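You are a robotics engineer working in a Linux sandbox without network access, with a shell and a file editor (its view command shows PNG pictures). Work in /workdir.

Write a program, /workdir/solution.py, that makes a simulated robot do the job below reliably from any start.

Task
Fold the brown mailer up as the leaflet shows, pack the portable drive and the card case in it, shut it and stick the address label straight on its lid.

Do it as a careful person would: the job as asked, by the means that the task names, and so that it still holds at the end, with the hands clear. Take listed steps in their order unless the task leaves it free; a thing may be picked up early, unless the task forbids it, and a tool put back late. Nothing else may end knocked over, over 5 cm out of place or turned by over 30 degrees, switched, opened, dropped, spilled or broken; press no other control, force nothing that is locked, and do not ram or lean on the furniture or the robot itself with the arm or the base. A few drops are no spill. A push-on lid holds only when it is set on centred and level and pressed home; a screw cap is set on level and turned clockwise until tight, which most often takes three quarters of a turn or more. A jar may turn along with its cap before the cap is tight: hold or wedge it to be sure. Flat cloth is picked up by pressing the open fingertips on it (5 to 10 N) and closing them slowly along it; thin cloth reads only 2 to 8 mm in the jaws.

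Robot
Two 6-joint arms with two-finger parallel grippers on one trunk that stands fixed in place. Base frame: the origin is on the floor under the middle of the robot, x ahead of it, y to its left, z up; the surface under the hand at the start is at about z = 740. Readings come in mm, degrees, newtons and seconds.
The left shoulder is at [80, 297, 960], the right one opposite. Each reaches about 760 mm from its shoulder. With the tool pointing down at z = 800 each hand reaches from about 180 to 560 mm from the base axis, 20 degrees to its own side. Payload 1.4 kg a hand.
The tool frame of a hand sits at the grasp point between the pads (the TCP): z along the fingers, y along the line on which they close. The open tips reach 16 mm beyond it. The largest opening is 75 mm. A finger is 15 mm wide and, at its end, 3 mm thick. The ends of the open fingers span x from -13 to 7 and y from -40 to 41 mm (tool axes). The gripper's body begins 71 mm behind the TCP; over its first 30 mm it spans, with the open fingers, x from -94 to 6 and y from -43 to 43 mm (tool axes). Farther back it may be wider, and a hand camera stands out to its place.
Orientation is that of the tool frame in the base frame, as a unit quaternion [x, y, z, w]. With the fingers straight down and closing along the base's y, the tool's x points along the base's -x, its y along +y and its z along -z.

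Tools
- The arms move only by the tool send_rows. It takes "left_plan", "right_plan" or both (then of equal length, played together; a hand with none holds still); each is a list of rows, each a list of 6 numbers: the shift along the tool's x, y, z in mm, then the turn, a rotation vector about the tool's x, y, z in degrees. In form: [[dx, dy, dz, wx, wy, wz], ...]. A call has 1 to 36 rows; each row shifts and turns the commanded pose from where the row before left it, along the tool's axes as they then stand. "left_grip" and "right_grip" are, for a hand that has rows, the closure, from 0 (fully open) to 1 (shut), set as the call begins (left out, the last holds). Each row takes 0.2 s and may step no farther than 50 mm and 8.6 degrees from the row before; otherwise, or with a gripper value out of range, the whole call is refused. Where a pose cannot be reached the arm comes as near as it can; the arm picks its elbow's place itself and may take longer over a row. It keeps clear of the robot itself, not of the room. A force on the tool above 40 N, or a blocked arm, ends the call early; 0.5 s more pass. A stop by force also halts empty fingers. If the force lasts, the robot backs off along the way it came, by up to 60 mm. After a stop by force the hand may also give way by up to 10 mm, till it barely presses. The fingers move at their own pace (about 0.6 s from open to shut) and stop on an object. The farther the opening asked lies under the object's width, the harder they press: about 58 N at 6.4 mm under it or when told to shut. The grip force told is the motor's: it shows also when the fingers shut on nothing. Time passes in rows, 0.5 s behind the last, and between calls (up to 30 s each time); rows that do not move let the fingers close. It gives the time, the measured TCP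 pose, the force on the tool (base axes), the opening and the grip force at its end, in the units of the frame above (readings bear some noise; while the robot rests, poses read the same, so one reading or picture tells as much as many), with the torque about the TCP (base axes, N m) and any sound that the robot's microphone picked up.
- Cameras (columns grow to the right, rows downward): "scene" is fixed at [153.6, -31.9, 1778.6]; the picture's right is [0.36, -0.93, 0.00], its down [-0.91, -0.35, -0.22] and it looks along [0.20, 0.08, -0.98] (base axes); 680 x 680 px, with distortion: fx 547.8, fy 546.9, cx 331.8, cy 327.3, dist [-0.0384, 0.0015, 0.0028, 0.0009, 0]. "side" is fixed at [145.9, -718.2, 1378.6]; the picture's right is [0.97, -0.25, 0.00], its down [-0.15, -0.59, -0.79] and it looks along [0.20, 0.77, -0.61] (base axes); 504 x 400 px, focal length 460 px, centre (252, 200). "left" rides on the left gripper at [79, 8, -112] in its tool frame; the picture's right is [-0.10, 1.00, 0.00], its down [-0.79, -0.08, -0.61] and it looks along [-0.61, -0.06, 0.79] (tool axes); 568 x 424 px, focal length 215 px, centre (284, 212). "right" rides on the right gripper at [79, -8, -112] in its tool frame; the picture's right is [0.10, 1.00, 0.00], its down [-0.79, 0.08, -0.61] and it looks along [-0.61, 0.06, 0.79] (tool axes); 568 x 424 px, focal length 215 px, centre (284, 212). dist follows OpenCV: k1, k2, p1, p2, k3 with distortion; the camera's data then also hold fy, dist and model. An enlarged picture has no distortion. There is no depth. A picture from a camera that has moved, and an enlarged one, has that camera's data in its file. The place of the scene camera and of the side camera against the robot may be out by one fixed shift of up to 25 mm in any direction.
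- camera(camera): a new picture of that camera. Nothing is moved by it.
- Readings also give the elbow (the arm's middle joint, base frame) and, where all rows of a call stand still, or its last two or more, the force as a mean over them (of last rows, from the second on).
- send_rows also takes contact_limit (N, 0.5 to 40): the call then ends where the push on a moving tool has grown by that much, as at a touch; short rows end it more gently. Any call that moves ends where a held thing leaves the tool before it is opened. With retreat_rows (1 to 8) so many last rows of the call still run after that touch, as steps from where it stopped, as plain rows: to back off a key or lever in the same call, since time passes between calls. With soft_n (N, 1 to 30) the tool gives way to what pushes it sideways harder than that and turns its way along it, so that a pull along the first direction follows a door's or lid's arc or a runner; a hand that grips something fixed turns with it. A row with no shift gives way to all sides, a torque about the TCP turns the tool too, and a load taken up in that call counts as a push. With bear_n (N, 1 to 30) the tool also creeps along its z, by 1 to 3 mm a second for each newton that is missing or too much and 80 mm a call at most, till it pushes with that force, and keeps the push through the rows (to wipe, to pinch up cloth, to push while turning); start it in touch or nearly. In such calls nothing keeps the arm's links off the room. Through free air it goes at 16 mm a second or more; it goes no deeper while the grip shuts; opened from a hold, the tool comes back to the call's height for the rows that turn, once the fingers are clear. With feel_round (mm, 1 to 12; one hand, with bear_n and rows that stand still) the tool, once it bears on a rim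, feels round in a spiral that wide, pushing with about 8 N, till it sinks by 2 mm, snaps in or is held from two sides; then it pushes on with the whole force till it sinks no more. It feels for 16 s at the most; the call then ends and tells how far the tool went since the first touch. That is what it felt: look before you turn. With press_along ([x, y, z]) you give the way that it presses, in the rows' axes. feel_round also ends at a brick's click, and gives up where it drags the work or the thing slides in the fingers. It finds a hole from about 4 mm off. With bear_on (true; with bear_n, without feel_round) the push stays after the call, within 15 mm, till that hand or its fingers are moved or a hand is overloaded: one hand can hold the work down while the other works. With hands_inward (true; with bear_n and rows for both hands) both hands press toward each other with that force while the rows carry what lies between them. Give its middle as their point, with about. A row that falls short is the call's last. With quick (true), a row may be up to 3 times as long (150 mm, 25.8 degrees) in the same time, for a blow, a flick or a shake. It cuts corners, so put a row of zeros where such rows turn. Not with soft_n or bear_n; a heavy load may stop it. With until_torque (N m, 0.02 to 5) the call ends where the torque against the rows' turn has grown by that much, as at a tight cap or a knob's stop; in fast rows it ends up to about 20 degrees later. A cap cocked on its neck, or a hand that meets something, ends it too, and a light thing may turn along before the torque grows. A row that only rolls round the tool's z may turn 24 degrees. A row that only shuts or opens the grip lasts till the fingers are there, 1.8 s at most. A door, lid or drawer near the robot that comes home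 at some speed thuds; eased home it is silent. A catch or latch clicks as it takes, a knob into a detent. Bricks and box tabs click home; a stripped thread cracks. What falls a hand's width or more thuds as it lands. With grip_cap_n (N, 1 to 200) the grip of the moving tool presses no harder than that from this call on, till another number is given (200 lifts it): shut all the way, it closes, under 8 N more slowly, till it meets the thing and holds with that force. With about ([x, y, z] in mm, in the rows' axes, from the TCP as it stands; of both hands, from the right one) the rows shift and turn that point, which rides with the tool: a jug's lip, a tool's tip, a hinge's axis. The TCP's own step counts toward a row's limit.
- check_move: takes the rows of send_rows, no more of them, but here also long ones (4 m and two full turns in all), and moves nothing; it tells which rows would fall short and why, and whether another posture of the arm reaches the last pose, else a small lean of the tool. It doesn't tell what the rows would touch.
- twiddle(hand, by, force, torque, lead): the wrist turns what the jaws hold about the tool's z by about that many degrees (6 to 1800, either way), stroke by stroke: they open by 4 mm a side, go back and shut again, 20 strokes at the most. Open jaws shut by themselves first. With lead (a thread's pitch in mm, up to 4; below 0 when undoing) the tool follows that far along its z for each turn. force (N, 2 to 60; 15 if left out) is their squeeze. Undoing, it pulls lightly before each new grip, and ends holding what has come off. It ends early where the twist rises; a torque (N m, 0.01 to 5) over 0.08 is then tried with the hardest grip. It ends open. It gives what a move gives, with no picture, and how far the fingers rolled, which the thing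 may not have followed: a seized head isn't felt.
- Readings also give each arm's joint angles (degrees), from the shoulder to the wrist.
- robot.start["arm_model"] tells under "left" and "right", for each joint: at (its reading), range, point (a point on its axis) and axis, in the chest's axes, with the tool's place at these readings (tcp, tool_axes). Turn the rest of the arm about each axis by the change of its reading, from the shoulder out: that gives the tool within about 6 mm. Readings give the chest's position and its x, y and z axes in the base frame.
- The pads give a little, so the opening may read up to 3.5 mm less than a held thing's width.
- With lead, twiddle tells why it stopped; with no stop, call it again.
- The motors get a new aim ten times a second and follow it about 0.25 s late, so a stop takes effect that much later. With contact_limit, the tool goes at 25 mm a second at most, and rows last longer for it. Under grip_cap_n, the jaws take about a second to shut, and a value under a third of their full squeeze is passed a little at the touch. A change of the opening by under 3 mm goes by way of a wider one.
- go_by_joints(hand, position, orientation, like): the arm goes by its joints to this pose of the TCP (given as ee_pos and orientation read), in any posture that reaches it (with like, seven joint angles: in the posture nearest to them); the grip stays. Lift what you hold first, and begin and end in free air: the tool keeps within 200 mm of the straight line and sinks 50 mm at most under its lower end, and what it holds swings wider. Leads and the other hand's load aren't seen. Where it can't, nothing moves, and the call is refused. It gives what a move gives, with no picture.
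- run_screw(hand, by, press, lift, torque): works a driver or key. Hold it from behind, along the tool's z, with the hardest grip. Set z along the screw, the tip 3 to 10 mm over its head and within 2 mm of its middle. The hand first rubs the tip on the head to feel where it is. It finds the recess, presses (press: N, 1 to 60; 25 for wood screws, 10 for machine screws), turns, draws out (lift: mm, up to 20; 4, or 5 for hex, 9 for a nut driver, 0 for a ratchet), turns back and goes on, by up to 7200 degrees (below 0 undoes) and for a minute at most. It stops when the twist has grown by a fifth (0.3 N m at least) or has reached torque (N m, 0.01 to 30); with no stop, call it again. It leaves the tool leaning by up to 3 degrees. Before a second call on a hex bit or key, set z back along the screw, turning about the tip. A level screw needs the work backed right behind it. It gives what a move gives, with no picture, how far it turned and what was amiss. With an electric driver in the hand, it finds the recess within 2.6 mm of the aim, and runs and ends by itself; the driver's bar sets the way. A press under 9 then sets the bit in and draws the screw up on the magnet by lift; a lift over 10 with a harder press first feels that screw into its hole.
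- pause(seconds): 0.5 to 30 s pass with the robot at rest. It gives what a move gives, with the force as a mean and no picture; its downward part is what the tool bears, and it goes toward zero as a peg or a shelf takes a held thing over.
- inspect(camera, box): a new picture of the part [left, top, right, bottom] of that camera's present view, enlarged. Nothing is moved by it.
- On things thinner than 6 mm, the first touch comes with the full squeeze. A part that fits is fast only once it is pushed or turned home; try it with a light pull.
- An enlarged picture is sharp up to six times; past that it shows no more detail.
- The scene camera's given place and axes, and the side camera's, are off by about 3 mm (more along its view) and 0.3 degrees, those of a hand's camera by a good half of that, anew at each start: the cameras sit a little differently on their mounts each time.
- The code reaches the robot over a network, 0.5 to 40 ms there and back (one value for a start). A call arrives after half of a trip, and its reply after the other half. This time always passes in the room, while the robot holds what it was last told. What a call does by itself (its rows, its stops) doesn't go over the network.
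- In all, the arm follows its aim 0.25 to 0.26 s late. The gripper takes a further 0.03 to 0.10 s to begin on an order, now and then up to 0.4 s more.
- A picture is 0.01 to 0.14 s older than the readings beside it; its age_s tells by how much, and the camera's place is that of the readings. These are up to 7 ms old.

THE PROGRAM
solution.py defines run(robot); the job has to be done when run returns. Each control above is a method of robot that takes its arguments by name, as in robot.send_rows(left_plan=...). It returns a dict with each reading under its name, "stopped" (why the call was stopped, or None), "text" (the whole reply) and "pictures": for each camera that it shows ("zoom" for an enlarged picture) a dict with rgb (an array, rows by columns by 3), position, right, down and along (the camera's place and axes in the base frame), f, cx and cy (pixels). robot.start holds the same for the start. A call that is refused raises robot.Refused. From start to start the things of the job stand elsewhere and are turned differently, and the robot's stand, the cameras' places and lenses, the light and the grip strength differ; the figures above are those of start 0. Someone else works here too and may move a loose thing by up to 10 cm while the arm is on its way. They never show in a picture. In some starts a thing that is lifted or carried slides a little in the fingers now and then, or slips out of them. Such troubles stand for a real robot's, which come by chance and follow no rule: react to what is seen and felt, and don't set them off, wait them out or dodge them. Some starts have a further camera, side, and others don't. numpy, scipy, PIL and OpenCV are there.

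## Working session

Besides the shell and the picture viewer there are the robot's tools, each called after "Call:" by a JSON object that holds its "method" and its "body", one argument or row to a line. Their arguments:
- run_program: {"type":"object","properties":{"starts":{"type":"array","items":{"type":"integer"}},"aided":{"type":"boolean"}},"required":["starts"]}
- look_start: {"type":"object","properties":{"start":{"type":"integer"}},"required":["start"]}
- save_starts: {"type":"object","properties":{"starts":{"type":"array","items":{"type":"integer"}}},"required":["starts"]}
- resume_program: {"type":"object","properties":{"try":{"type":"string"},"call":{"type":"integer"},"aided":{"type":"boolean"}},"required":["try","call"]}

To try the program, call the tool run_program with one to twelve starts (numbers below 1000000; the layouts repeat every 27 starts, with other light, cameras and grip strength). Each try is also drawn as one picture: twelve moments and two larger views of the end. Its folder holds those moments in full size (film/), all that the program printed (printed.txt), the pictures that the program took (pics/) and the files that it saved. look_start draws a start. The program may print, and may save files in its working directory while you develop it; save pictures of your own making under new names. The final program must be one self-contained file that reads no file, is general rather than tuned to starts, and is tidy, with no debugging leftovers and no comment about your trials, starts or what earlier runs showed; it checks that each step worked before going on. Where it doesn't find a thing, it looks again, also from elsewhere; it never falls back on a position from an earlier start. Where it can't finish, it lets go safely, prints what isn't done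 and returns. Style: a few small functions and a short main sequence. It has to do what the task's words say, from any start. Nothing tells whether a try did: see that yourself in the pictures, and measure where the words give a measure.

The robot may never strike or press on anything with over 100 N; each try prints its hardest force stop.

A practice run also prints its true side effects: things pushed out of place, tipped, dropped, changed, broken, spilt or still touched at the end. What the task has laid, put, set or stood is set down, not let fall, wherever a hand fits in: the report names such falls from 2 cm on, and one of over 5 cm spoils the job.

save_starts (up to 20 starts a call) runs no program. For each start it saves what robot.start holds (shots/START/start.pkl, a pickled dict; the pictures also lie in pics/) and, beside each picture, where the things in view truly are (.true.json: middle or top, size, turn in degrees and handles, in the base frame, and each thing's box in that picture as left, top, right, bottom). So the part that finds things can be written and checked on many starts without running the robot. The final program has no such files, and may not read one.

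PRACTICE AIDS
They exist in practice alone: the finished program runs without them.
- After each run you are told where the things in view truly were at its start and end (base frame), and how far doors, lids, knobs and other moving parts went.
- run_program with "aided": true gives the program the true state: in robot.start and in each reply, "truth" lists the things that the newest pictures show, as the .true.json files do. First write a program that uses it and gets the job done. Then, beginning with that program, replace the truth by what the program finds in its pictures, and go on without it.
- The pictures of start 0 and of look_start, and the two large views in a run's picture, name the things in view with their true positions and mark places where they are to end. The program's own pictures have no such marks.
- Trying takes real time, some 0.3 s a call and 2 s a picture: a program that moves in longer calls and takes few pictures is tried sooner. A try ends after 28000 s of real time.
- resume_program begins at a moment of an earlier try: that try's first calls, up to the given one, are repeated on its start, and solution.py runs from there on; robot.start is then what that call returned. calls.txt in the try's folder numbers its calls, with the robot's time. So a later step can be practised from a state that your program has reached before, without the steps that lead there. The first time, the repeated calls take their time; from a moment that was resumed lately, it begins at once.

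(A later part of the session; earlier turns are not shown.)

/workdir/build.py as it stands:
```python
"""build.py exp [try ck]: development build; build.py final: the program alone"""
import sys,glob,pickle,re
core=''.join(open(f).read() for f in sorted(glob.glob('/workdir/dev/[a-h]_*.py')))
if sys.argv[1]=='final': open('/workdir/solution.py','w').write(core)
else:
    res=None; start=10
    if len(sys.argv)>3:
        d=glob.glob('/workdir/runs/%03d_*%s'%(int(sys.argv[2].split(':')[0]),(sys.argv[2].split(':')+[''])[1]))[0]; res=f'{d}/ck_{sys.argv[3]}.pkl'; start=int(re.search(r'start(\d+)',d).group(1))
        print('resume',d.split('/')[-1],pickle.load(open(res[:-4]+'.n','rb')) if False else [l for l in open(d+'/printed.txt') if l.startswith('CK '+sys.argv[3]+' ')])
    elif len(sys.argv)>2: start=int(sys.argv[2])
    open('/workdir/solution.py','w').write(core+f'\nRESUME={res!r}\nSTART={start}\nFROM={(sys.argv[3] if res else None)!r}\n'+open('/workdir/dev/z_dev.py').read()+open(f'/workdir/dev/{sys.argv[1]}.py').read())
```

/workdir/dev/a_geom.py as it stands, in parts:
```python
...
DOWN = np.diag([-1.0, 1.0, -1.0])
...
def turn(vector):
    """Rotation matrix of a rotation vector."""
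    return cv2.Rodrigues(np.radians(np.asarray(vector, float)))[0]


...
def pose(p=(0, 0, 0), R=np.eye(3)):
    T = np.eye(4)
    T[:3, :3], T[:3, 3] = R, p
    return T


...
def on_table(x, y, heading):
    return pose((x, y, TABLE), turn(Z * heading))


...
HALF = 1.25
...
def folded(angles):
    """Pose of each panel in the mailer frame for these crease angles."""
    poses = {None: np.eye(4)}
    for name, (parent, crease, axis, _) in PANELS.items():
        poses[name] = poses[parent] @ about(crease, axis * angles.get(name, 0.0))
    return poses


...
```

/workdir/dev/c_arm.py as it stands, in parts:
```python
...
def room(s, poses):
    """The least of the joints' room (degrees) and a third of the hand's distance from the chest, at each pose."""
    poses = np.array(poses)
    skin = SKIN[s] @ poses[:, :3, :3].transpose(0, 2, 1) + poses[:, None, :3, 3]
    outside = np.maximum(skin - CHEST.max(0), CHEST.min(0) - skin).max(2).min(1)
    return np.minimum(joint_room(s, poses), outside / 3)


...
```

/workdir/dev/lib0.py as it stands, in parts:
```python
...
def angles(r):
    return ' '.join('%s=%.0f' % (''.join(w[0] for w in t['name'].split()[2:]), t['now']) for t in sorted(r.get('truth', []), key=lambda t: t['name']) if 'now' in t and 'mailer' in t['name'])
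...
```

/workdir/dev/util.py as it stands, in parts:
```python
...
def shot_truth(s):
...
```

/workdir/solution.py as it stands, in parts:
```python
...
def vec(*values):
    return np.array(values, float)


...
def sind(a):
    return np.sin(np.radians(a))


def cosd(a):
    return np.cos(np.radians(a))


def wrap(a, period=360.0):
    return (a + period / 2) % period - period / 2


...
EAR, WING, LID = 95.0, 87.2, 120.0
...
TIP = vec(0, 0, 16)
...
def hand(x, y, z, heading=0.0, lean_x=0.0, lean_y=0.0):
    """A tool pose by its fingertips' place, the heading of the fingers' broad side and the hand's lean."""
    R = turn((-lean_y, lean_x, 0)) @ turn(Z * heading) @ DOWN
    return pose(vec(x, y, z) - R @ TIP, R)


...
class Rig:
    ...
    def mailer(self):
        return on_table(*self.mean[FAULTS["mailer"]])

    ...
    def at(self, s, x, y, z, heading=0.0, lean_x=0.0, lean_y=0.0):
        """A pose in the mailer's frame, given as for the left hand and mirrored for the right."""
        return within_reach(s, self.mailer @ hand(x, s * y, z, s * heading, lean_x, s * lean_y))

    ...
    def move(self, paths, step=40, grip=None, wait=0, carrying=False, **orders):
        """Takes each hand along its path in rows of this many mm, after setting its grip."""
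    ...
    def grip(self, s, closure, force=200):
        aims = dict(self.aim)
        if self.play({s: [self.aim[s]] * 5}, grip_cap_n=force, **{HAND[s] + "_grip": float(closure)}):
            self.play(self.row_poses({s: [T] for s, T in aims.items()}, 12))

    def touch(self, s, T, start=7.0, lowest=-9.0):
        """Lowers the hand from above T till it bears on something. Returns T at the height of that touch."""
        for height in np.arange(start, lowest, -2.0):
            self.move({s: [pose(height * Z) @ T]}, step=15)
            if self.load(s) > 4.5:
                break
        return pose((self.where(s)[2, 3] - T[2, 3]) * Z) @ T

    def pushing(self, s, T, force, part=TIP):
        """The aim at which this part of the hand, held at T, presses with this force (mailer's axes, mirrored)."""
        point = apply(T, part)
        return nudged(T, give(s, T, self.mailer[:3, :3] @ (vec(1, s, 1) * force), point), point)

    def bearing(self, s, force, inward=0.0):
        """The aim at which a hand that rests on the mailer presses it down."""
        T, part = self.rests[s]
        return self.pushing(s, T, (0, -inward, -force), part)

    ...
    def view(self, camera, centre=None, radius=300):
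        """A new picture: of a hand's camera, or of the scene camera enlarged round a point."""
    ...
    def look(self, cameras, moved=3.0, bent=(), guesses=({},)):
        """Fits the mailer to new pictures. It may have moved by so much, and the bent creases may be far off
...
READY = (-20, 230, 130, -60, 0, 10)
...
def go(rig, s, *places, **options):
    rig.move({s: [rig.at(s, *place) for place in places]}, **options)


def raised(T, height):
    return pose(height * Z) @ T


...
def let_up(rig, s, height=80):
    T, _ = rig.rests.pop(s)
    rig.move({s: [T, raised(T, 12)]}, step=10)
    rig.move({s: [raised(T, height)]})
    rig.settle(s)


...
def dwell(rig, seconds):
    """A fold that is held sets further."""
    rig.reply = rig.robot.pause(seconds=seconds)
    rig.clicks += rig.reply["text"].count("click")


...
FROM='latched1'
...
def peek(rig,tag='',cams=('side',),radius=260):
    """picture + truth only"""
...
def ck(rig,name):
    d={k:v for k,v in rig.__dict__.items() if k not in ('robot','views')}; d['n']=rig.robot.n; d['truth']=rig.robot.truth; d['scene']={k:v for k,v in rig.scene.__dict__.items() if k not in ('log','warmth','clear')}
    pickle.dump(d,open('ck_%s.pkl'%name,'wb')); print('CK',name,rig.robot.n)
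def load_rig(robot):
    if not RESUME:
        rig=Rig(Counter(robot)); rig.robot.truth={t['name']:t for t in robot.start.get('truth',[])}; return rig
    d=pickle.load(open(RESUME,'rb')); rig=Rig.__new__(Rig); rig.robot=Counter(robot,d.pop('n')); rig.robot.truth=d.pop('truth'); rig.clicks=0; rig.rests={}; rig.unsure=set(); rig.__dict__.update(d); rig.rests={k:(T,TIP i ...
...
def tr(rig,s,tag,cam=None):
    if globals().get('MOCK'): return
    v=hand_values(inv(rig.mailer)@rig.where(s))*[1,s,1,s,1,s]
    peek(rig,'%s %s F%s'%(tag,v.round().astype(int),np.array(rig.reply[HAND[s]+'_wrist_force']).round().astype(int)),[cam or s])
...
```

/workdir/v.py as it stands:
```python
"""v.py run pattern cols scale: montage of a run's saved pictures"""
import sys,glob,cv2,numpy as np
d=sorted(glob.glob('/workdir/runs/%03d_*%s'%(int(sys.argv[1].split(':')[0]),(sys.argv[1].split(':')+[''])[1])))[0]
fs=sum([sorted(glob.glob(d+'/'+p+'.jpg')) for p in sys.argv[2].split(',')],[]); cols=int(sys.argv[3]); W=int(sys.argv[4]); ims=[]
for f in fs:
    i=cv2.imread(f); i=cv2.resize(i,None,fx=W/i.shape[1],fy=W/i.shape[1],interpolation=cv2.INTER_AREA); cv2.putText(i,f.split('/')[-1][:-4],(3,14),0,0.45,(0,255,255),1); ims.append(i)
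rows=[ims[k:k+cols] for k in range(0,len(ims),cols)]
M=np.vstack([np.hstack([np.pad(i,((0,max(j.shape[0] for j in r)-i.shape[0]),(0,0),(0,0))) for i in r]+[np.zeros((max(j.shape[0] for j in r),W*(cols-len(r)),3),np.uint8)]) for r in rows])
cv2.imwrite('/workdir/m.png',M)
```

```bash
cd /workdir
cat > t2.py <<'E'
exec(open('t.py').read().split("if __name__")[0])
def fp(s,ang,b,v,sw,flip):
    return folded(ang)['flap']@pose((244.6+b,v*s,HALF),turn(Z*sw*s)@turn(-X*90*s)@DOWN@turn(Z*180*flip))
s=1
print(fp(1,base,30,70,0,0).round(1), fp(1,base,30,70,-30,0).round(1))
for x0,y0 in ((410,-60),(400,40)):
  B=on_table(x0,y0,0)
  for flip in (0,1):
    for sw in (15,0,-15,-30,-45,-60,-75,-90):
        print(x0,y0,'flip',flip,'sw',sw,[int(room(s,[B@fp(s,{**base,'flap':q},38,62,sw,flip)])[0]) for q in (0,20,40,60,80,100,120,140)])
E
python3 t2.py
```

```text
[[  0.   1.   0.  64.]
 [  0.   0.  -1.  70.]
 [ -1.   0.   0. 214.]
 [  0.   0.   0.   1.]] [[  0.    1.    0.   64. ]
 [  0.5   0.   -0.9  70. ]
 [ -0.9   0.   -0.5 214. ]
 [  0.    0.    0.    1. ]]
410 -60 flip 0 sw 15 [-23, -32, -40, -42, -22, -21, -57, -47]
410 -60 flip 0 sw 0 [15, 16, 18, 14, 7, 2, -3, -23]
410 -60 flip 0 sw -15 [23, 28, 33, 30, 8, -10, -22, -29]
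410 -60 flip 0 sw -30 [35, 43, 50, 37, 9, -17, -33, -40]
410 -60 flip 0 sw -45 [36, 60, 53, 36, 12, -19, -38, -46]
410 -60 flip 0 sw -60 [16, 51, 53, 35, 18, -19, -40, -48]
410 -60 flip 0 sw -75 [-19, 36, 54, 35, 23, -17, -41, -48]
410 -60 flip 0 sw -90 [-52, 16, 50, 36, 28, -16, -42, -46]
410 -60 flip 1 sw 15 [-27, -38, -51, -55, -16, 2, 7, 12]
410 -60 flip 1 sw 0 [-60, -40, -20, 0, 15, 15, 15, 15]
410 -60 flip 1 sw -15 [-20, -10, 0, 11, 17, 4, -7, -17]
410 -60 flip 1 sw -30 [-4, 0, 6, 14, 14, -6, -23, -35]
410 -60 flip 1 sw -45 [1, 3, 7, 14, 12, -15, -34, -46]
410 -60 flip 1 sw -60 [1, 2, 5, 12, 13, -21, -42, -53]
410 -60 flip 1 sw -75 [0, -1, 1, 8, 17, -24, -48, -57]
410 -60 flip 1 sw -90 [-14, -6, -6, 0, 17, -27, -53, -60]
400 40 flip 0 sw 15 [-59, -107, -89, -70, -47, -23, 2, 10]
400 40 flip 0 sw 0 [2, 2, 3, 3, 2, -3, -6, -23]
400 40 flip 0 sw -15 [14, 17, 19, 21, 5, -21, -39, -50]
400 40 flip 0 sw -30 [29, 34, 38, 26, 3, -31, -50, -58]
400 40 flip 0 sw -45 [30, 49, 43, 25, 3, -36, -55, -62]
400 40 flip 0 sw -60 [20, 52, 48, 28, 7, -36, -57, -63]
400 40 flip 0 sw -75 [10, 43, 52, 35, 13, -33, -57, -64]
400 40 flip 0 sw -90 [-4, 32, 54, 36, 23, -30, -56, -64]
400 40 flip 1 sw 15 [-57, -67, -105, -93, -76, -46, -11, 10]
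400 40 flip 1 sw 0 [-60, -40, -20, 0, 2, 2, 2, 2]
400 40 flip 1 sw -15 [13, 14, 15, 16, 16, -5, -24, -40]
400 40 flip 1 sw -30 [19, 19, 20, 23, 12, -15, -37, -52]
400 40 flip 1 sw -45 [18, 18, 19, 22, 7, -25, -47, -60]
400 40 flip 1 sw -60 [15, 15, 16, 20, 5, -34, -56, -66]
400 40 flip 1 sw -75 [11, 10, 11, 16, 6, -39, -61, -70]
400 40 flip 1 sw -90 [6, 4, 4, 9, 12, -41, -65, -72]
```

```bash
cd /workdir; python3 - <<'E'
import glob
for f in sorted(glob.glob('/workdir/dev/[a-h]_*.py'))+['/workdir/dev/util.py']: exec(open(f).read())
for k,v in shot_truth(10)[1].items():
    if 'mailer ' not in k: print(k,v)
E
cat dev/util.py; cat runs/067_start10/printed.txt | tail -8
```

```text
brown mailer {'name': 'brown mailer', 'centre': [397.0, -44.0, 741.0], 'size': [196.0, 123.0, 3.0], 'yaw': -90.0, 'tilt': 0, 'foot_top_z': [740.0, 743.0], 'box': [0, 164, 113, 219]}
portable drive {'name': 'portable drive', 'centre': [362.0, 283.0, 749.0], 'size': [92.0, 54.0, 18.0], 'yaw': -15.0, 'tilt': 0, 'foot_top_z': [740.0, 758.0], 'box': [183, 147, 215, 197]}
card case {'name': 'card case', 'centre': [584.0, 210.0, 748.0], 'size': [72.0, 46.0, 17.0], 'yaw': 147.0, 'tilt': 0, 'foot_top_z': [740.0, 757.0]}
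address label {'name': 'address label', 'centre': [527.0, -394.0, 815.0], 'size': [70.0, 90.0, 0.0], 'yaw': -88.0, 'tilt': 0, 'foot_top_z': [814.0, 816.0]}
import json,glob,pickle,sys,os
np.set_printoptions(precision=1, suppress=True, linewidth=200)
def loadpic(f):
    p=json.load(open(f[:-4]+'.json')); p={k:(np.array(v) if isinstance(v,list) else v) for k,v in p.items()}; p['rgb']=cv2.imread(f)[...,::-1].copy(); return p
def true_box(things):
    seen={t['name']:t for t in things}
    m=seen['brown mailer']; a=m['yaw']+90; A=[];B=[]
    return on_table(*m['centre'][:2],a)
def shot_truth(s):
    th=[]
    for f in glob.glob(f'/workdir/shots/{s}/pics/*.true.json'): th+=json.load(open(f))['things']
    seen={t['name']:t for t in th}
    C={'back wall':(93.2,0),'front wall':(-92.7,0),'lid':(184.5,0)}
    for s_,n in ((1,'left '),(-1,'right ')):
        C.update({n+'back ear':(91.7,122.5*s_),n+'front ear':(-91.7,122.5*s_),n+'inner wall':(0,199.1*s_),n+'outer wall':(0,130*s_),n+'wall top':(0,164.9*s_),n+'lid wing':(185.8,110.2*s_)})
    A=[(0,0)];B=[seen['brown mailer']['centre'][:2]]
    for k,v in C.items():
        if 'brown mailer '+k in seen: A.append(v);B.append(seen['brown mailer '+k]['centre'][:2])
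    A=np.array(A,float);B=np.array(B);a=A-A.mean(0);b=B-B.mean(0)
    h=np.degrees(np.arctan2(np.sum(a[:,0]*b[:,1]-a[:,1]*b[:,0]),np.sum(a*b)))
    c=B.mean(0)-turn(Z*h)[:2,:2]@A.mean(0)
    return on_table(*c,h),seen
def draw(view,T,angles,im=None,col=(0,255,0),scale=1):
    im=cv2.resize(view.rgb[...,::-1].copy(),None,fx=scale,fy=scale,interpolation=cv2.INTER_CUBIC) if im is None else im
    poses=folded(angles)
    for n,p in PANELS.items():
        q=(view.pixels(apply(T@poses[n],p[3]))+.5)*scale-.5
        cv2.polylines(im,[(np.clip(q,-5000,5000)*16).astype(np.int32)],True,col,1,cv2.LINE_AA,4)
    return im
def tile(ims,cols,out='/workdir/m.png'):
    h=max(i.shape[0] for i in ims); w=max(i.shape[1] for i in ims)
    M=np.zeros(((len(ims)+cols-1)//cols*h,cols*w,3),np.uint8)
    for k,i in enumerate(ims): M[k//cols*h:k//cols*h+i.shape[0],k%cols*w:k%cols*w+i.shape[1]]=i
    cv2.imwrite(out,M)
  TXT 283 stopped in row 6 (right hand): the held thing left the tool; the commanded pose is now the measured one
286 closed 9.4 [ 26  94  23  -1 -47  -2] F[-1  0 -1]  box 406 -61 -5 err -7 -1 -1 TILT1 iR=111
  TXT 288 heard: click, click
295 held 42 [ 19 100   5  -1 -45  -3] F[-2  1 26]  box 406 -61 -5 err -7 -1 -1 tR=86 iR=94
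298 eased [ 18  99   4  -1 -45  -3] F[-1  1 28]  box 406 -61 -5 err -7 -1 -1 tR=91 iR=89
312 look q0.77 box 410 -60 -4 err -2 0 0 front=86/? back=84/? lid=8/? feL=90 beL=90 oL=90 tL=88 iL=91 feR=90 beR=90/? oR=90 tR=91 iR=89
CK sides 312
313 end  box 410 -60 -4 err -2 0 0 
```

```bash
cd /workdir; sed -i "s|if sys.argv\[1\]=='final': open('/workdir/solution.py','w').write(core)|if sys.argv[1]=='final': open('/workdir/solution.py','w').write(re.sub(r'; (tr\|ck\|say\|peek)\\\\(.*','',core))|" build.py; grep final build.py | tail -1
cat > dev/g_lid.py <<'E'


# ---------------------------------------------------------------- the lid

HINGE, LID_END = 124.6, 244.6


def beside_card(s, point, swivel):
    """A tool pose in a flat panel's frame: the pads parallel to the card, the fingers coming in from side s."""
    return pose(point, turn(Z * swivel * s) @ turn(-X * 90 * s) @ DOWN)


def pin_load(rig, s):
    """Holds the box down by what is packed in it."""
    go(rig, s, (-15, 32, 110, 0, -34, 14), (-15, 32, 45, 0, -34, 14), grip=1, grip_cap_n=200)
    rig.rests[s] = rig.touch(s, rig.at(s, -15, 32, 22, 0, -34, 14)), TIP
    rig.move({s: [rig.bearing(s, 16)]}, step=12)


def bend_flap(rig, s):
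    """Pinches the tuck flap by its corner and turns it over while the lid leans back."""
    def held(slope, flap, out=0.0):
        T = folded({**rig.angles, "lid": 180 - rig.angles["back"] - slope, "flap": flap})["flap"]
        return rig.mailer @ T @ beside_card(s, (LID_END + 38, 62 * s, HALF), -48) @ pose((0, 0, -out))

    slope, flap = 180 - rig.angles["back"] - rig.angles["lid"], rig.angles["flap"]
    rig.move({s: [held(slope, flap, 110), held(slope, flap, 55)]}, grip=0.5)
    rig.move({s: [held(slope, flap)]}, step=12)
    rig.grip(s, 1, force=45); tr(rig,s,'pinched %.1f'%rig.opening(s),'side')
    rig.move({s: [held(*stage) for stage in ((102, 25), (112, 55), (120, 85), (124, 116))]}, step=10); tr(rig,s,'bent','side')
    dwell(rig, 20)
    rig.move({s: [held(*stage) for stage in ((110, 90), (95, 72), (80, 64), (88, 64))]}, step=15)
    rig.grip(s, 0.6)
    rig.move({s: [held(88, 64, 70)]}, step=20)


def crimp(rig, s, name, crease, outward, swivel, start):
    """One finger pushes a part of the lid round its crease; then the jaws squeeze the fold, so that it sets."""
    lid = rig.mailer @ folded(rig.angles)["lid"]

    def jaws(ahead, beyond, opening, force=(0, 0, 0)):
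        tip = crease + beyond * outward + (ahead - opening / 2) * Z
        T = lid @ beside_card(s, tip, swivel) @ pose(-TIP)
        return rig.pushing(s, T, rig.mailer[:3, :3].T @ lid[:3, :3] @ force * (1, s, 1))

    def on_arc(angle, force):
        return jaws(42 * sind(angle) - 4 * cosd(angle), 42 * cosd(angle) + 3 * sind(angle), 54,
                    force * (cosd(angle) * Z - sind(angle) * outward))

    clear = pose(lid[:3, :3] @ outward * 45) @ on_arc(start - 25, 0)
    rig.move({s: [raised(clear, 40), clear, on_arc(start - 25, 0)]}, grip=1 - 54 / 75, grip_cap_n=200)
    arc = [on_arc(angle, 3.5) for angle in np.arange(90, start, -22)[::-1]]
    rig.move({s: arc + [jaws(42, -15, 54, -3 * outward), jaws(42, -37, 54, -3 * outward)]}, step=8); tr(rig,s,'round')
    for opening in (34, 20, 11):
        rig.move({s: [jaws(opening - 4, -37, opening)]}, step=5, grip=1 - opening / 75)
    tr(rig,s,'squeezed %.1f'%rig.opening(s))
    dwell(rig, 20)
    rig.move({s: [jaws(42, -30, 54), jaws(45, 20, 54), jaws(45, 60, 54)]}, step=12, grip=1 - 54 / 75)
E
cat > dev/z1.py <<'E'
def pack(rig,s,x,y,h,width,v):
    def grasp(T,z): return T@hand(0,0,z,0,-28,0)
    item=on_table(x,y,wrap(h+25,180)-25); goal=rig.mailer@pose((4,v,2.5))
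    rig.move({s:[grasp(item,120),grasp(item,40)]},grip=0); rig.move({s:[grasp(item,6)]},step=10); rig.grip(s,1,force=25); tr(rig,s,'gripped %.1f'%rig.opening(s))
    rig.move({s:[grasp(item,110),grasp(goal@pose((-15,0,0)),110),grasp(goal@pose((-8,0,0)),60),grasp(goal,25)]},step=20,carrying=True); tr(rig,s,'over')
    rig.touch(s,grasp(goal,6)); rig.grip(s,1-(width+8)/75); tr(rig,s,'set')
    rig.move({s:[grasp(goal,30),grasp(goal@pose((-15,0,0)),110)]},step=15)
def see(rig,cams,tag,bent,**g): rig.look(cams,moved=3,bent=bent,guesses=(g.get('guess',{}),),tag=tag); ck(rig,tag)
def run(robot):
    rig=load_rig(robot); s=1
    if FROM=='sides':
        rig.angles.update(front=84.4,back=84.4)
        pack(rig,s,362,283,-15,54,-28); pack(rig,s,584,210,147,46,35); go(rig,s,READY); see(rig,[s,'scene'],'packed',['lid'])
        for b in ((330,150,560,300),):
            v=rig.view('scene',centre=vec(760,-60,830),radius=230); cv2.imwrite('leaflet.jpg',v.rgb[...,::-1])
        pin_load(rig,-s); bend_flap(rig,s); see(rig,[s,'scene'],'flap',['lid','flap'],guess={'flap':62})
    crimp(rig,s,'flap',vec(LID_END,45*s,HALF),X,-65,rig.angles['flap']); go(rig,s,READY); see(rig,[s,'scene'],'flap2',['lid','flap'],guess={'flap':97})
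    for s in (1,-1):
        crimp(rig,s,('wing',s),vec(178,WING*s,HALF),Y*s,-24,rig.angles['wing',s]); go(rig,s,READY); see(rig,[s,'scene'],'wing%d'%s,['lid',('wing',s)],guess={('wing',s):97})
        let_up(rig,-s,110); go(rig,-s,READY)
        if s>0: pin_load(rig,s)
    peek(rig,'end',['sidez','scene']); ck(rig,'wings')
E
python3 build.py z1 67 sides; python3 dev/mock.py
```

```text
if sys.argv[1]=='final': open('/workdir/solution.py','w').write(re.sub(r'; (tr|ck|say|peek)\(.*','',core))
resume 067_start10 ['CK sides 312\n']
CK packed 327
  NEAR [('run', 928), ('bend_flap', 794)] {'rooml': 13}
  TXT 336 click
CK flap 339Traceback (most recent call last):
  File "/workdir/dev/mock.py", line 41, in <module>
    m=Mock(); G['run'](m); print('mock ok: %.0f s, %d calls'%(m.t,m.n))
              ~~~~~~~~^^^
  File "solution.py", line 929, in run
    crimp(rig,s,'flap',vec(LID_END,45*s,HALF),X,-65,rig.angles['flap']); go(rig,s,READY); see(rig,[s,'scene'],'flap2',['lid','flap'],guess={'flap':97})
    ~~~~~^^^^^^^^^^^^^^^^^^^^^^^^^^^^^^^^^^^^^^^^^^^^^^^^^^^^^^^^^^^^^^
  File "solution.py", line 818, in crimp
    rig.move({s: [raised(clear, 40), clear, on_arc(start - 25, 0)]}, grip=1 - 54 / 75, grip_cap_n=200)
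    ~~~~~~~~^^^^^^^^^^^^^^^^^^^^^^^^^^^^^^^^^^^^^^^^^^^^^^^^^^^^^^^^^^^^^^^^^^^^^^^^^^^^^^^^^^^^^^^^^^
  File "solution.py", line 488, in move
    raise Stuck(f"a pose lies beyond the {HAND[s]} arm's reach")
Stuck: a pose lies beyond the left arm's reach
```

```bash
cd /workdir; cat > t2.py <<'E'
exec(open('t.py').read().split("if __name__")[0])
s=1
for x0,y0 in ((410,-60),(400,40)):
  B=on_table(x0,y0,0); lid=B@folded(base)['lid']
  for sw in (-20,-30,-40,-50,-65):
    print(x0,y0,sw,[int(room(s,[lid@beside_card(s,vec(LID_END+b,45,HALF+a),sw)@pose(-TIP)])[0]) for a,b in ((0,120),(0,80),(0,40),(15,0),(15,-37))])
E
python3 t2.py
```

```text
410 -60 -20 [27, 27, 27, 27, 27]
410 -60 -30 [35, 35, 35, 36, 36]
410 -60 -40 [18, 30, 40, 45, 45]
410 -60 -50 [-13, 13, 26, 38, 46]
410 -60 -65 [-51, -29, -9, 18, 27]
400 40 -20 [19, 19, 19, 19, 19]
400 40 -30 [21, 30, 30, 30, 30]
400 40 -40 [12, 22, 32, 40, 40]
400 40 -50 [3, 15, 24, 35, 43]
400 40 -65 [-16, 1, 13, 25, 33]
```

```bash
cd /workdir; sed -i "s/X,-65,rig/X,-42,rig/" dev/z1.py; python3 build.py z1 67 sides; python3 dev/mock.py
```

```text
resume 067_start10 ['CK sides 312\n']
CK packed 327
  NEAR [('run', 928), ('bend_flap', 794)] {'rooml': 13}
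  TXT 336 click
CK flap 339
  TXT 345 click
CK flap2 347
  TXT 353 click
CK wing1 355
  TXT 367 click
CK wing-1 369
CK wings 372
mock ok: 195 s, 56 calls
```

Call:
{"method": "resume_program", "body": {
  "try": "067_start10",
  "call": 312,
  "aided": true
}}

```text
start 10: the program crashed; ended at 619 s after 42 calls; force stops 0; side effects: rp drive is still touched; picture: runs/068_start10/film.png
truly, at the start (base frame, mm): brown mailer middle [397.0, -44.0, 741.0], turned -90.0 degrees; portable drive middle [362.0, 283.0, 749.0], turned -15.0 degrees; brown mailer inside top [401.0, -44.0, 743.0], turned -90.0 degrees; card case middle [584.0, 210.0, 748.0], turned 147.0 degrees; address label middle [527.0, -394.0, 815.0], turned -88.0 degrees; brown mailer right front ear middle [304.0, -166.0, 741.0], turned to -0.0 degrees (shut 90.0, open 0.0); brown mailer front wall middle [304.0, -44.0, 741.0], turned to 0.0 degrees (shut 90.0, open 0.0); brown mailer right outer wall middle [396.0, -174.0, 741.0], turned to 0.0 degrees (shut 90.0, open 0.0); brown mailer right wall top middle [396.0, -209.0, 741.0], turned to 0.0 degrees (shut 90.0, open 0.0); brown mailer right inner wall middle [395.0, -243.0, 741.0], turned to 0.0 degrees (shut 90.0, open 0.0); brown mailer right back ear middle [488.0, -167.0, 741.0], turned to 0.0 degrees (shut 90.0, open 0.0); brown mailer back wall middle [490.0, -45.0, 741.0], turned to -0.0 degrees (shut 90.0, open 0.0); brown mailer left front ear middle [306.0, 79.0, 741.0], turned to -0.0 degrees (shut 90.0, open 0.0); brown mailer left outer wall middle [397.0, 86.0, 741.0], turned to 0.0 degrees (shut 90.0, open 0.0); brown mailer left wall top middle [397.0, 121.0, 741.0], turned to 0.0 degrees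 (shut 90.0, open 0.0); brown mailer right lid wing middle [581.0, -156.0, 741.0], turned to 0.0 degrees (shut 90.0, open 0.0)
truly, at the end (base frame, mm): brown mailer middle [416.0, -75.0, 741.0], turned -107.0 degrees; portable drive middle [411.0, -103.0, 752.0], turned -16.0 degrees; brown mailer inside top [420.0, -76.0, 743.0], turned -107.0 degrees; card case middle [413.0, -23.0, 751.0], turned 176.0 degrees; address label middle [527.0, -394.0, 815.0], turned -88.0 degrees; brown mailer front wall middle [355.0, -56.0, 773.0], turned to 84.6 degrees (shut 90.0, open 0.0); brown mailer right inner wall middle [389.0, -162.0, 773.0], turned to 88.7 degrees (shut 90.0, open 0.0); brown mailer right front ear middle [353.0, -155.0, 774.0], turned to 89.5 degrees (shut 90.0, open 0.0); brown mailer right outer wall middle [387.0, -169.0, 773.0], turned to 89.5 degrees (shut 90.0, open 0.0); brown mailer right wall top middle [388.0, -166.0, 804.0], turned to 90.6 degrees (shut 90.0, open 0.0); brown mailer right back ear middle [424.0, -176.0, 774.0], turned to 89.5 degrees (shut 90.0, open 0.0); brown mailer back wall middle [478.0, -94.0, 773.0], turned to 84.6 degrees (shut 90.0, open 0.0); brown mailer left inner wall middle [443.0, 13.0, 774.0], turned to 90.9 degrees (shut 90.0, open 0.0); brown mailer lid middle [478.0, -94.0, 864.0], turned to 8.2 degrees (shut 90.0, open 0.0); brown mailer left wall top middle [445.0, 16.0, 805.0], turned to 88.4 degrees (shut 90.0, open 0.0); brown mailer left outer wall middle [446.0, 20.0, 773.0], turned to 89.5 degrees (shut 90.0, open 0.0)
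truly, parts that move: brown mailer right front ear turns from 90 (shut) to 0 (open) degrees: -0 at the start, -0 to 92.3 on the way, 89.5 at the end; brown mailer front wall turns from 90 (shut) to 0 (open) degrees: 0 at the start, 0 to 84.7 on the way, 84.6 at the end; brown mailer right outer wall turns from 90 (shut) to 0 (open) degrees: 0 at the start, 0 to 90.6 on the way, 89.5 at the end; brown mailer right wall top turns from 90 (shut) to 0 (open) degrees: 0 at the start, -0.4 to 91.3 on the way, 90.6 at the end; brown mailer right inner wall turns from 90 (shut) to 0 (open) degrees: 0 at the start, 0 to 110.8 on the way, 88.7 at the end; brown mailer right back ear turns from 90 (shut) to 0 (open) degrees: 0 at the start, 0 to 92.3 on the way, 89.5 at the end; brown mailer back wall turns from 90 (shut) to 0 (open) degrees: -0 at the start, -0 to 84.7 on the way, 84.6 at the end; brown mailer left front ear turns from 90 (shut) to 0 (open) degrees: -0 at the start, -0 to 90.8 on the way, 89.5 at the end
316 gripped 53.6 [-69 338   4 -11 -28   6] F[ 0  0 -1]  box 410 -60 -4 err -2 0 0 
318 over [  5 -28  28   0 -28   0] F[0 0 0]  box 410 -60 -4 err -2 0 0 
328 set [  6 -29   4   0 -28   0] F[0 2 2]  box 410 -60 -4 err -2 0 0 
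333 gripped 45.1 [159 279   6 -29 -25  14] F[0 0 0]  box 410 -60 -4 err -15 -7 8 wL=-3
335 over [  5  35  30   0 -28   0] F[ 0 -1  0]  box 410 -60 -4 err -6 18 13 wL=-1
340 set [  7  33  13   0 -29   0] F[-1  0  1]  box 410 -60 -4 err -6 15 13 
344 packed q0.76 box 414 -73 -17 err -2 2 0 front=86/? back=84/? lid=8/? feL=90 beL=89/? oL=90 tL=88 iL=91 feR=90 beR=90 oR=90 tR=91 iR=89
CK packed 344
Traceback (most recent call last):
  File "solution.py", line 928, in run
    pin_load(rig,-s); bend_flap(rig,s); see(rig,[s,'scene'],'flap',['lid','flap'],guess={'flap':62})
                      ~~~~~~~~~^^^^^^^
  File "solution.py", line 794, in bend_flap
    rig.move({s: [held(slope, flap, 110), held(slope, flap, 55)]}, grip=0.5)
    ~~~~~~~~^^^^^^^^^^^^^^^^^^^^^^^^^^^^^^^^^^^^^^^^^^^^^^^^^^^^^^^^^^^^^^^^
  File "solution.py", line 488, in move
    raise Stuck(f"a pose lies beyond the {HAND[s]} arm's reach")
<run_path>.Stuck: a pose lies beyond the left arm's reach
```

```bash
cd /workdir; python3 v.py 68 'leaflet' 1 1000; cp m.png m2.png;  python3 v.py 68 'r328*,r333*,r335*,r340*,r344*' 3 450
```

```text
(no output)
```

View /workdir/m2.png

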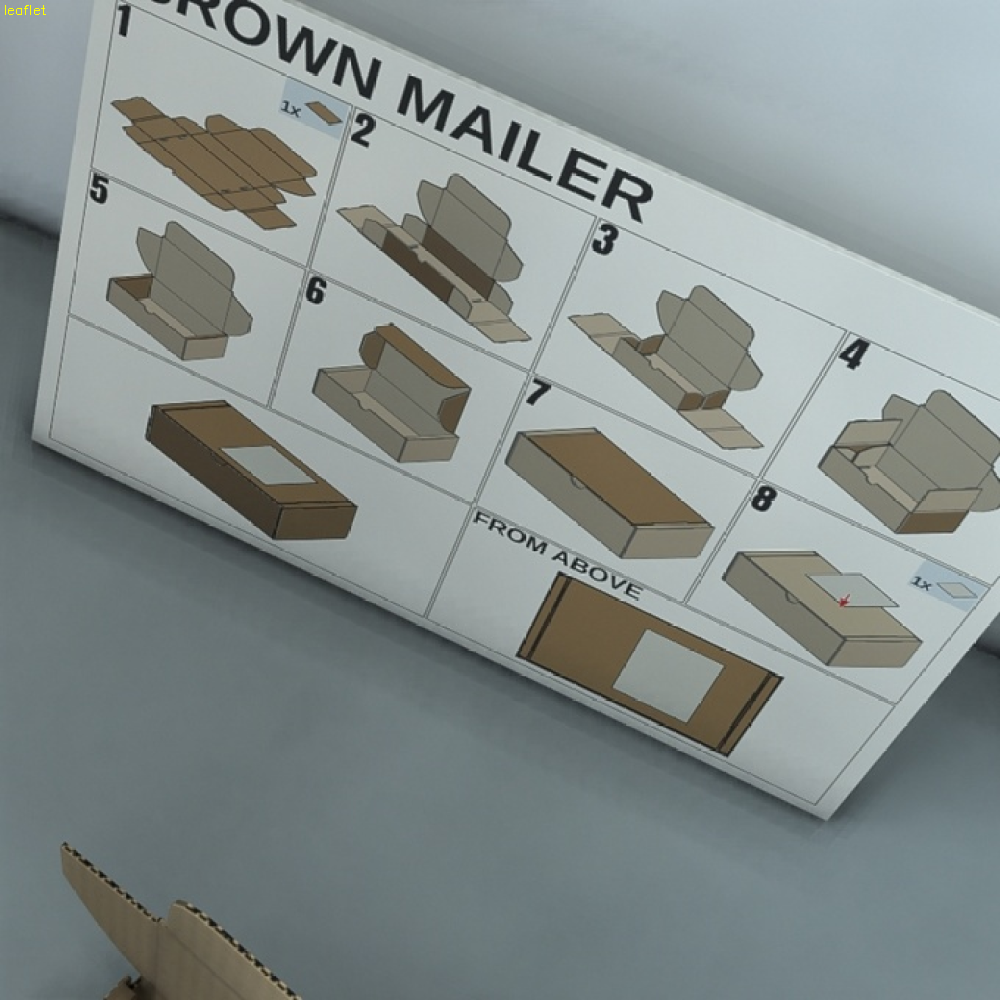

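View /workdir/m.png

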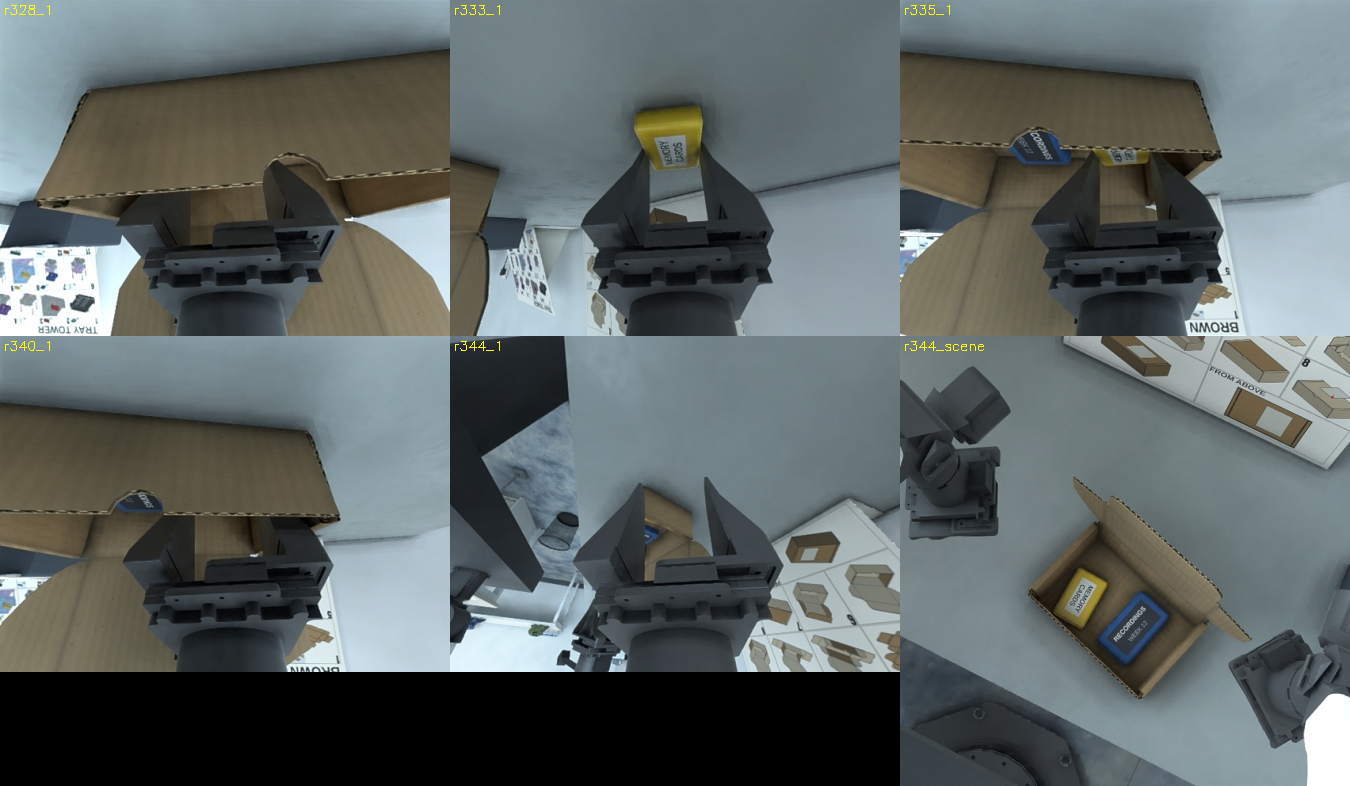

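```bash
cd /workdir; cat rect.py | head -30; cat tab.py | head -40; python3 tab.py 2>/dev/null | head -32; cat shots/10/pics/000_scene.true.json | head -c 600
```

```text
import json,cv2,numpy as np,sys
def load(f):
    p=json.load(open(f[:-4]+'.json')); p={k:(np.array(v) if isinstance(v,list) else v) for k,v in p.items()}; p['bgr']=cv2.imread(f); return p
def proj(p,P):
    d=P-p['position']; z=d@p['along']; x=d@p['right']/z; y=d@p['down']/z
    if 'dist' in p:
        k1,k2,p1,p2,k3=p['dist']; r=x*x+y*y; g=1+k1*r+k2*r*r+k3*r**3
        x,y=x*g+2*p1*x*y+p2*(r+2*x*x),y*g+p1*(r+2*y*y)+2*p2*x*y
    return np.stack([p['cx']+p['f']*x,p['cy']+p.get('fy',p['f'])*y],-1)
def rect(p,c,yaw,z,u0,u1,v0,v1,s):
    a=np.radians(yaw); U=np.array([np.cos(a),np.sin(a),0]); V=np.array([-np.sin(a),np.cos(a),0])
    uu,vv=np.meshgrid(np.arange(u1,u0,-1/s),np.arange(v1,v0,-1/s),indexing='ij')
    P=np.array([c[0],c[1],z])+uu[...,None]*U+vv[...,None]*V
    q=proj(p,P).astype(np.float32)
    return cv2.remap(p['bgr'],q[...,0],q[...,1],cv2.INTER_CUBIC)
if __name__=='__main__':
    p=load('runs/004_start2/pics/003_zoom.png')
    s=2.5
    im=rect(p,(403,4),-24,743,-140,320,-250,250,s)
    im=cv2.convertScaleAbs(im,alpha=1.6)
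    for u in range(-140,321,20):
        y=int((320-u)*s); cv2.line(im,(0,y),(12,y),(0,255,255)); cv2.putText(im,str(u),(14,y+4),0,0.4,(0,255,255))
    for v in range(-240,241,20):
        x=int((250-v)*s); cv2.line(im,(x,0),(x,12),(0,255,255)); cv2.putText(im,str(v),(x-12,24),0,0.35,(0,255,255))
    for u in range(-140,321,20):
        for v in range(-240,241,20): cv2.circle(im,(int((250-v)*s),int((320-u)*s)),1,(255,0,0),-1)
    cv2.imwrite('m.png',im)
import json,sys,pickle,numpy as np
for s in range(40):
    seen={}
    for c in ['scene','side','left','right']:
        try:
            for t in json.load(open(f'shots/{s}/pics/000_{c}.true.json'))['things']:
                seen[t['name']]=t
        except FileNotFoundError: pass
    d=pickle.load(open(f'shots/{s}/start.pkl','rb'))
    o=f'{s:2d} '
    for n in ['brown mailer','portable drive','card case','address label']:
        t=seen.get(n)
        o+=(' | '+' '.join('%4d'%v for v in t['centre'])+' s'+','.join('%d'%v for v in t['size'])+' y%4d'%t['yaw']) if t else ' | -'
    print(o, d['pictures']['scene']['position'].round(), d['chest position'], [n for n in seen if 'brown mailer' not in n and n not in ('portable drive','card case','address label')])
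 0  |  272   53  741 s196,123,3 y-111 |  406  312  749 s92,54,18 y -96 |  206  290  748 s72,46,17 y-143 |  452 -295  815 s70,90,0 y-113 [ 154.  -32. 1779.] [-0.1, 0.0, 960.1] []
 1  |  344  -11  741 s196,123,3 y-120 |  437  258  749 s92,54,18 y 163 |  556  289  748 s72,46,17 y 151 |  480 -385  815 s70,90,0 y -72 [ 261.  221. 1791.] [-0.0, -0.2, 959.9] []
 2  |  403    4  741 s196,123,3 y-114 |  400  346  749 s92,54,18 y -39 |  639  327  748 s72,46,17 y -47 |  447 -313  815 s70,90,0 y -59 [ 146. -244. 1774.] [0.2, -0.1, 959.8] ['purple receipt tray', 'yellow tab', 'label feeder', 'white receipt tray', 'green tab']
 3  |  403 -113  741 s196,123,3 y-104 |  542  182  749 s92,54,18 y 175 |  433  234  748 s72,46,17 y   1 |  520 -426  815 s70,90,0 y-100 [ 206. -130. 1788.] [0.1, -0.0, 960.0] []
 4  |  378  -70  741 s196,123,3 y -84 |  368  294  749 s92,54,18 y-139 |  547  204  748 s72,46,17 y -45 |  530 -338  815 s70,90,0 y -78 [ 518.   28. 1759.] [0.0, -0.1, 959.9] []
 5  |  281 -129  741 s196,123,3 y -89 |  320  276  749 s92,54,18 y -84 |  411   79  748 s72,46,17 y  82 |  379 -441  815 s70,90,0 y -84 [-126. -245. 2052.] [0.0, 0.1, 960.1] []
 6  |  291  -68  741 s196,123,3 y -83 |  287  225  749 s92,54,18 y  56 |  484  177  748 s72,46,17 y -31 |  428 -402  815 s70,90,0 y -70 [ 229.  -93. 1772.] [-0.1, 0.1, 960.1] []
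 7  |  273  -30  741 s196,123,3 y -56 |  301  253  749 s92,54,18 y -35 |  461  330  748 s72,46,17 y -52 |  419 -412  815 s70,90,0 y-104 [ 365.   49. 1824.] [-0.2, -0.1, 960.1] []
 8  |  425 -101  741 s196,123,3 y-115 |  513  216  749 s92,54,18 y-132 |  627  162  748 s72,46,17 y -90 |  444 -459  815 s70,90,0 y -61 [ 301.  139. 1823.] [-0.1, 0.1, 960.0] []
 9  |  392  158  741 s196,123,3 y-116 |  354  428  749 s92,54,18 y-162 |  674  297  748 s72,46,17 y -25 |  420 -326  815 s70,90,0 y -66 [ -12. -166. 2105.] [0.1, 0.1, 960.0] []
10  |  397  -44  741 s196,123,3 y -90 |  362  283  749 s92,54,18 y -15 |  584  210  748 s72,46,17 y 147 |  527 -394  815 s70,90,0 y -88 [ 245.  -80. 1800.] [0.2, -0.2, 960.0] []
11  |  416  -71  741 s196,123,3 y -68 |  424  233  749 s92,54,18 y  61 |  323  293  748 s72,46,17 y  60 |  595 -437  815 s70,90,0 y -61 [  46. -115. 1766.] [0.2, 0.1, 960.1] []
12  |  381 -165  741 s196,123,3 y -65 |  399  198  749 s92,54,18 y -52 |  540  107  748 s72,46,17 y-118 |  569 -391  815 s70,90,0 y -92 [ 276.  -82. 1735.] [-0.1, 0.1, 959.9] []
13  |  353 -158  741 s196,123,3 y -96 |  575  100  749 s92,54,18 y -40 |  331  190  748 s72,46,17 y  18 |  415 -452  815 s70,90,0 y-112 [ 131. -276. 1750.] [0.1, -0.1, 960.1] []
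14  |  462  -17  741 s196,123,3 y -87 |  465  260  749 s92,54,18 y  18 |  666  205  748 s72,46,17 y -58 |  607 -422  815 s70,90,0 y-118 [  97. -251. 2066.] [-0.1, 0.1, 960.0] []
15  |  368  -25  741 s196,123,3 y -89 |  479  281  749 s92,54,18 y  64 |  354  359  748 s72,46,17 y 172 |  379 -401  815 s70,90,0 y -73 [ 164.   36. 1814.] [-0.1, -0.0, 959.9] []
16  |  317   56  741 s196,123,3 y -92 |  606  262  749 s92,54,18 y -62 |  496  349  748 s72,46,17 y-157 |  505 -278  815 s70,90,0 y-106 [ 282.  -90. 1759.] [0.0, -0.2, 959.9] []
17  |  377 -102  741 s196,123,3 y -80 |  297  257  749 s92,54,18 y  34 |  523  148  748 s72,46,17 y  61 |  476 -432  815 s70,90,0 y -92 [ 190. -198. 1786.] [-0.1, -0.1, 959.7] []
18  |  282 -119  741 s196,123,3 y -95 |  401  221  749 s92,54,18 y 125 |  289  329  748 s72,46,17 y 128 |  491 -303  815 s70,90,0 y-124 [ 214.  283. 1740.] [0.0, -0.2, 960.1] []
19  |  341  -99  741 s196,123,3 y -79 |  513  307  749 s92,54,18 y  43 |  434  203  748 s72,46,17 y  22 |  488 -336  815 s70,90,0 y -98 [  48.   19. 1707.] [-0.0, -0.0, 960.2] ['label feeder']
20  |  412  -22  741 s196,123,3 y -77 |  405  276  749 s92,54,18 y  18 |  615  345  748 s72,46,17 y -71 |  522 -383  815 s70,90,0 y -91 [ 373.   14. 1807.] [0.2, 0.0, 959.9] []
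21  |  403   48  741 s196,123,3 y-124 |  409  285  749 s92,54,18 y-118 |  567  292  748 s72,46,17 y  13 |  542 -365  815 s70,90,0 y -58 [ 503. -114. 1776.] [-0.0, -0.1, 960.0] []
22  |  321 -113  741 s196,123,3 y -64 |  279  159  749 s92,54,18 y 173 |  492  266  748 s72,46,17 y 137 |  415 -512  815 s70,90,0 y -77 [ 211. -228. 1833.] [0.0, 0.1, 960.1] []
23  |  363 -161  741 s196,123,3 y -87 |  282  264  749 s92,54,18 y  84 |  442  268  748 s72,46,17 y-168 |  477 -413  815 s70,90,0 y -85 [ 217.  -94. 1807.] [0.1, -0.1, 960.0] []
24  |  224 -161  741 s196,123,3 y -90 |  224  128  749 s92,54,18 y-130 |  488  110  748 s72,46,17 y 178 |  342 -538  815 s70,90,0 y -62 [ 372. -842. 1530.] [0.1, -0.0, 960.0] []
25  |  283 -102  741 s196,123,3 y -69 |  305  259  749 s92,54,18 y-114 |  430  191  748 s72,46,17 y -58 |  393 -465  815 s70,90,0 y-115 [  74. -227. 1758.] [0.2, 0.1, 960.1] []
26  |  270  -78  741 s196,123,3 y-103 |  247  194  749 s92,54,18 y-140 |  506  100  748 s72,46,17 y -31 |  460 -423  815 s70,90,0 y -70 [ 174. -163. 1782.] [-0.1, -0.1, 959.9] []
27  |  272   53  741 s196,123,3 y-111 |  406  312  749 s92,54,18 y -96 |  206  290  748 s72,46,17 y-143 |  452 -295  815 s70,90,0 y-113 [  58. -136. 2109.] [0.0, 0.1, 960.3] []
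28  |  344  -11  741 s196,123,3 y-120 |  437  258  749 s92,54,18 y 163 |  556  289  748 s72,46,17 y 151 |  480 -385  815 s70,90,0 y -72 [ 125.   17. 2125.] [0.0, -0.1, 960.0] []
29  |  403    4  741 s196,123,3 y-114 |  400  346  749 s92,54,18 y -39 |  639  327  748 s72,46,17 y -47 |  447 -313  815 s70,90,0 y -59 [  28.   34. 2076.] [0.1, 0.2, 960.0] []
30  |  403 -113  741 s196,123,3 y-104 |  542  182  749 s92,54,18 y 175 |  433  234  748 s72,46,17 y   1 |  520 -426  815 s70,90,0 y-100 [ 329.  -76. 1773.] [0.0, 0.0, 960.0] []
31  |  378  -70  741 s196,123,3 y -84 |  368  294  749 s92,54,18 y-139 |  547  204  748 s72,46,17 y -45 |  530 -338  815 s70,90,0 y -78 [ 222. -114. 1744.] [0.2, 0.1, 959.9] []
{"time_s": 0.0, "things": [{"name": "brown mailer", "centre": [397.0, -44.0, 741.0], "size": [196.0, 123.0, 3.0], "yaw": -90.0, "tilt": 0, "foot_top_z": [740.0, 743.0], "box": [295, 323, 373, 405]}, {"name": "portable drive", "centre": [362.0, 283.0, 749.0], "size": [92.0, 54.0, 18.0], "yaw": -15.0, "tilt": 0, "foot_top_z": [740.0, 758.0], "box": [187, 294, 232, 339]}, {"name": "brown mailer inside", "top": [401.0, -44.0, 743.0], "size": [152.0, 96.0], "yaw": -90.0}, {"name": "card case", "centre": [584.0, 210.0, 748.0], "size": [72.0, 46.0, 17.0], "yaw": 147.0, "tilt": 0, "foot_top_z": [740.0
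```

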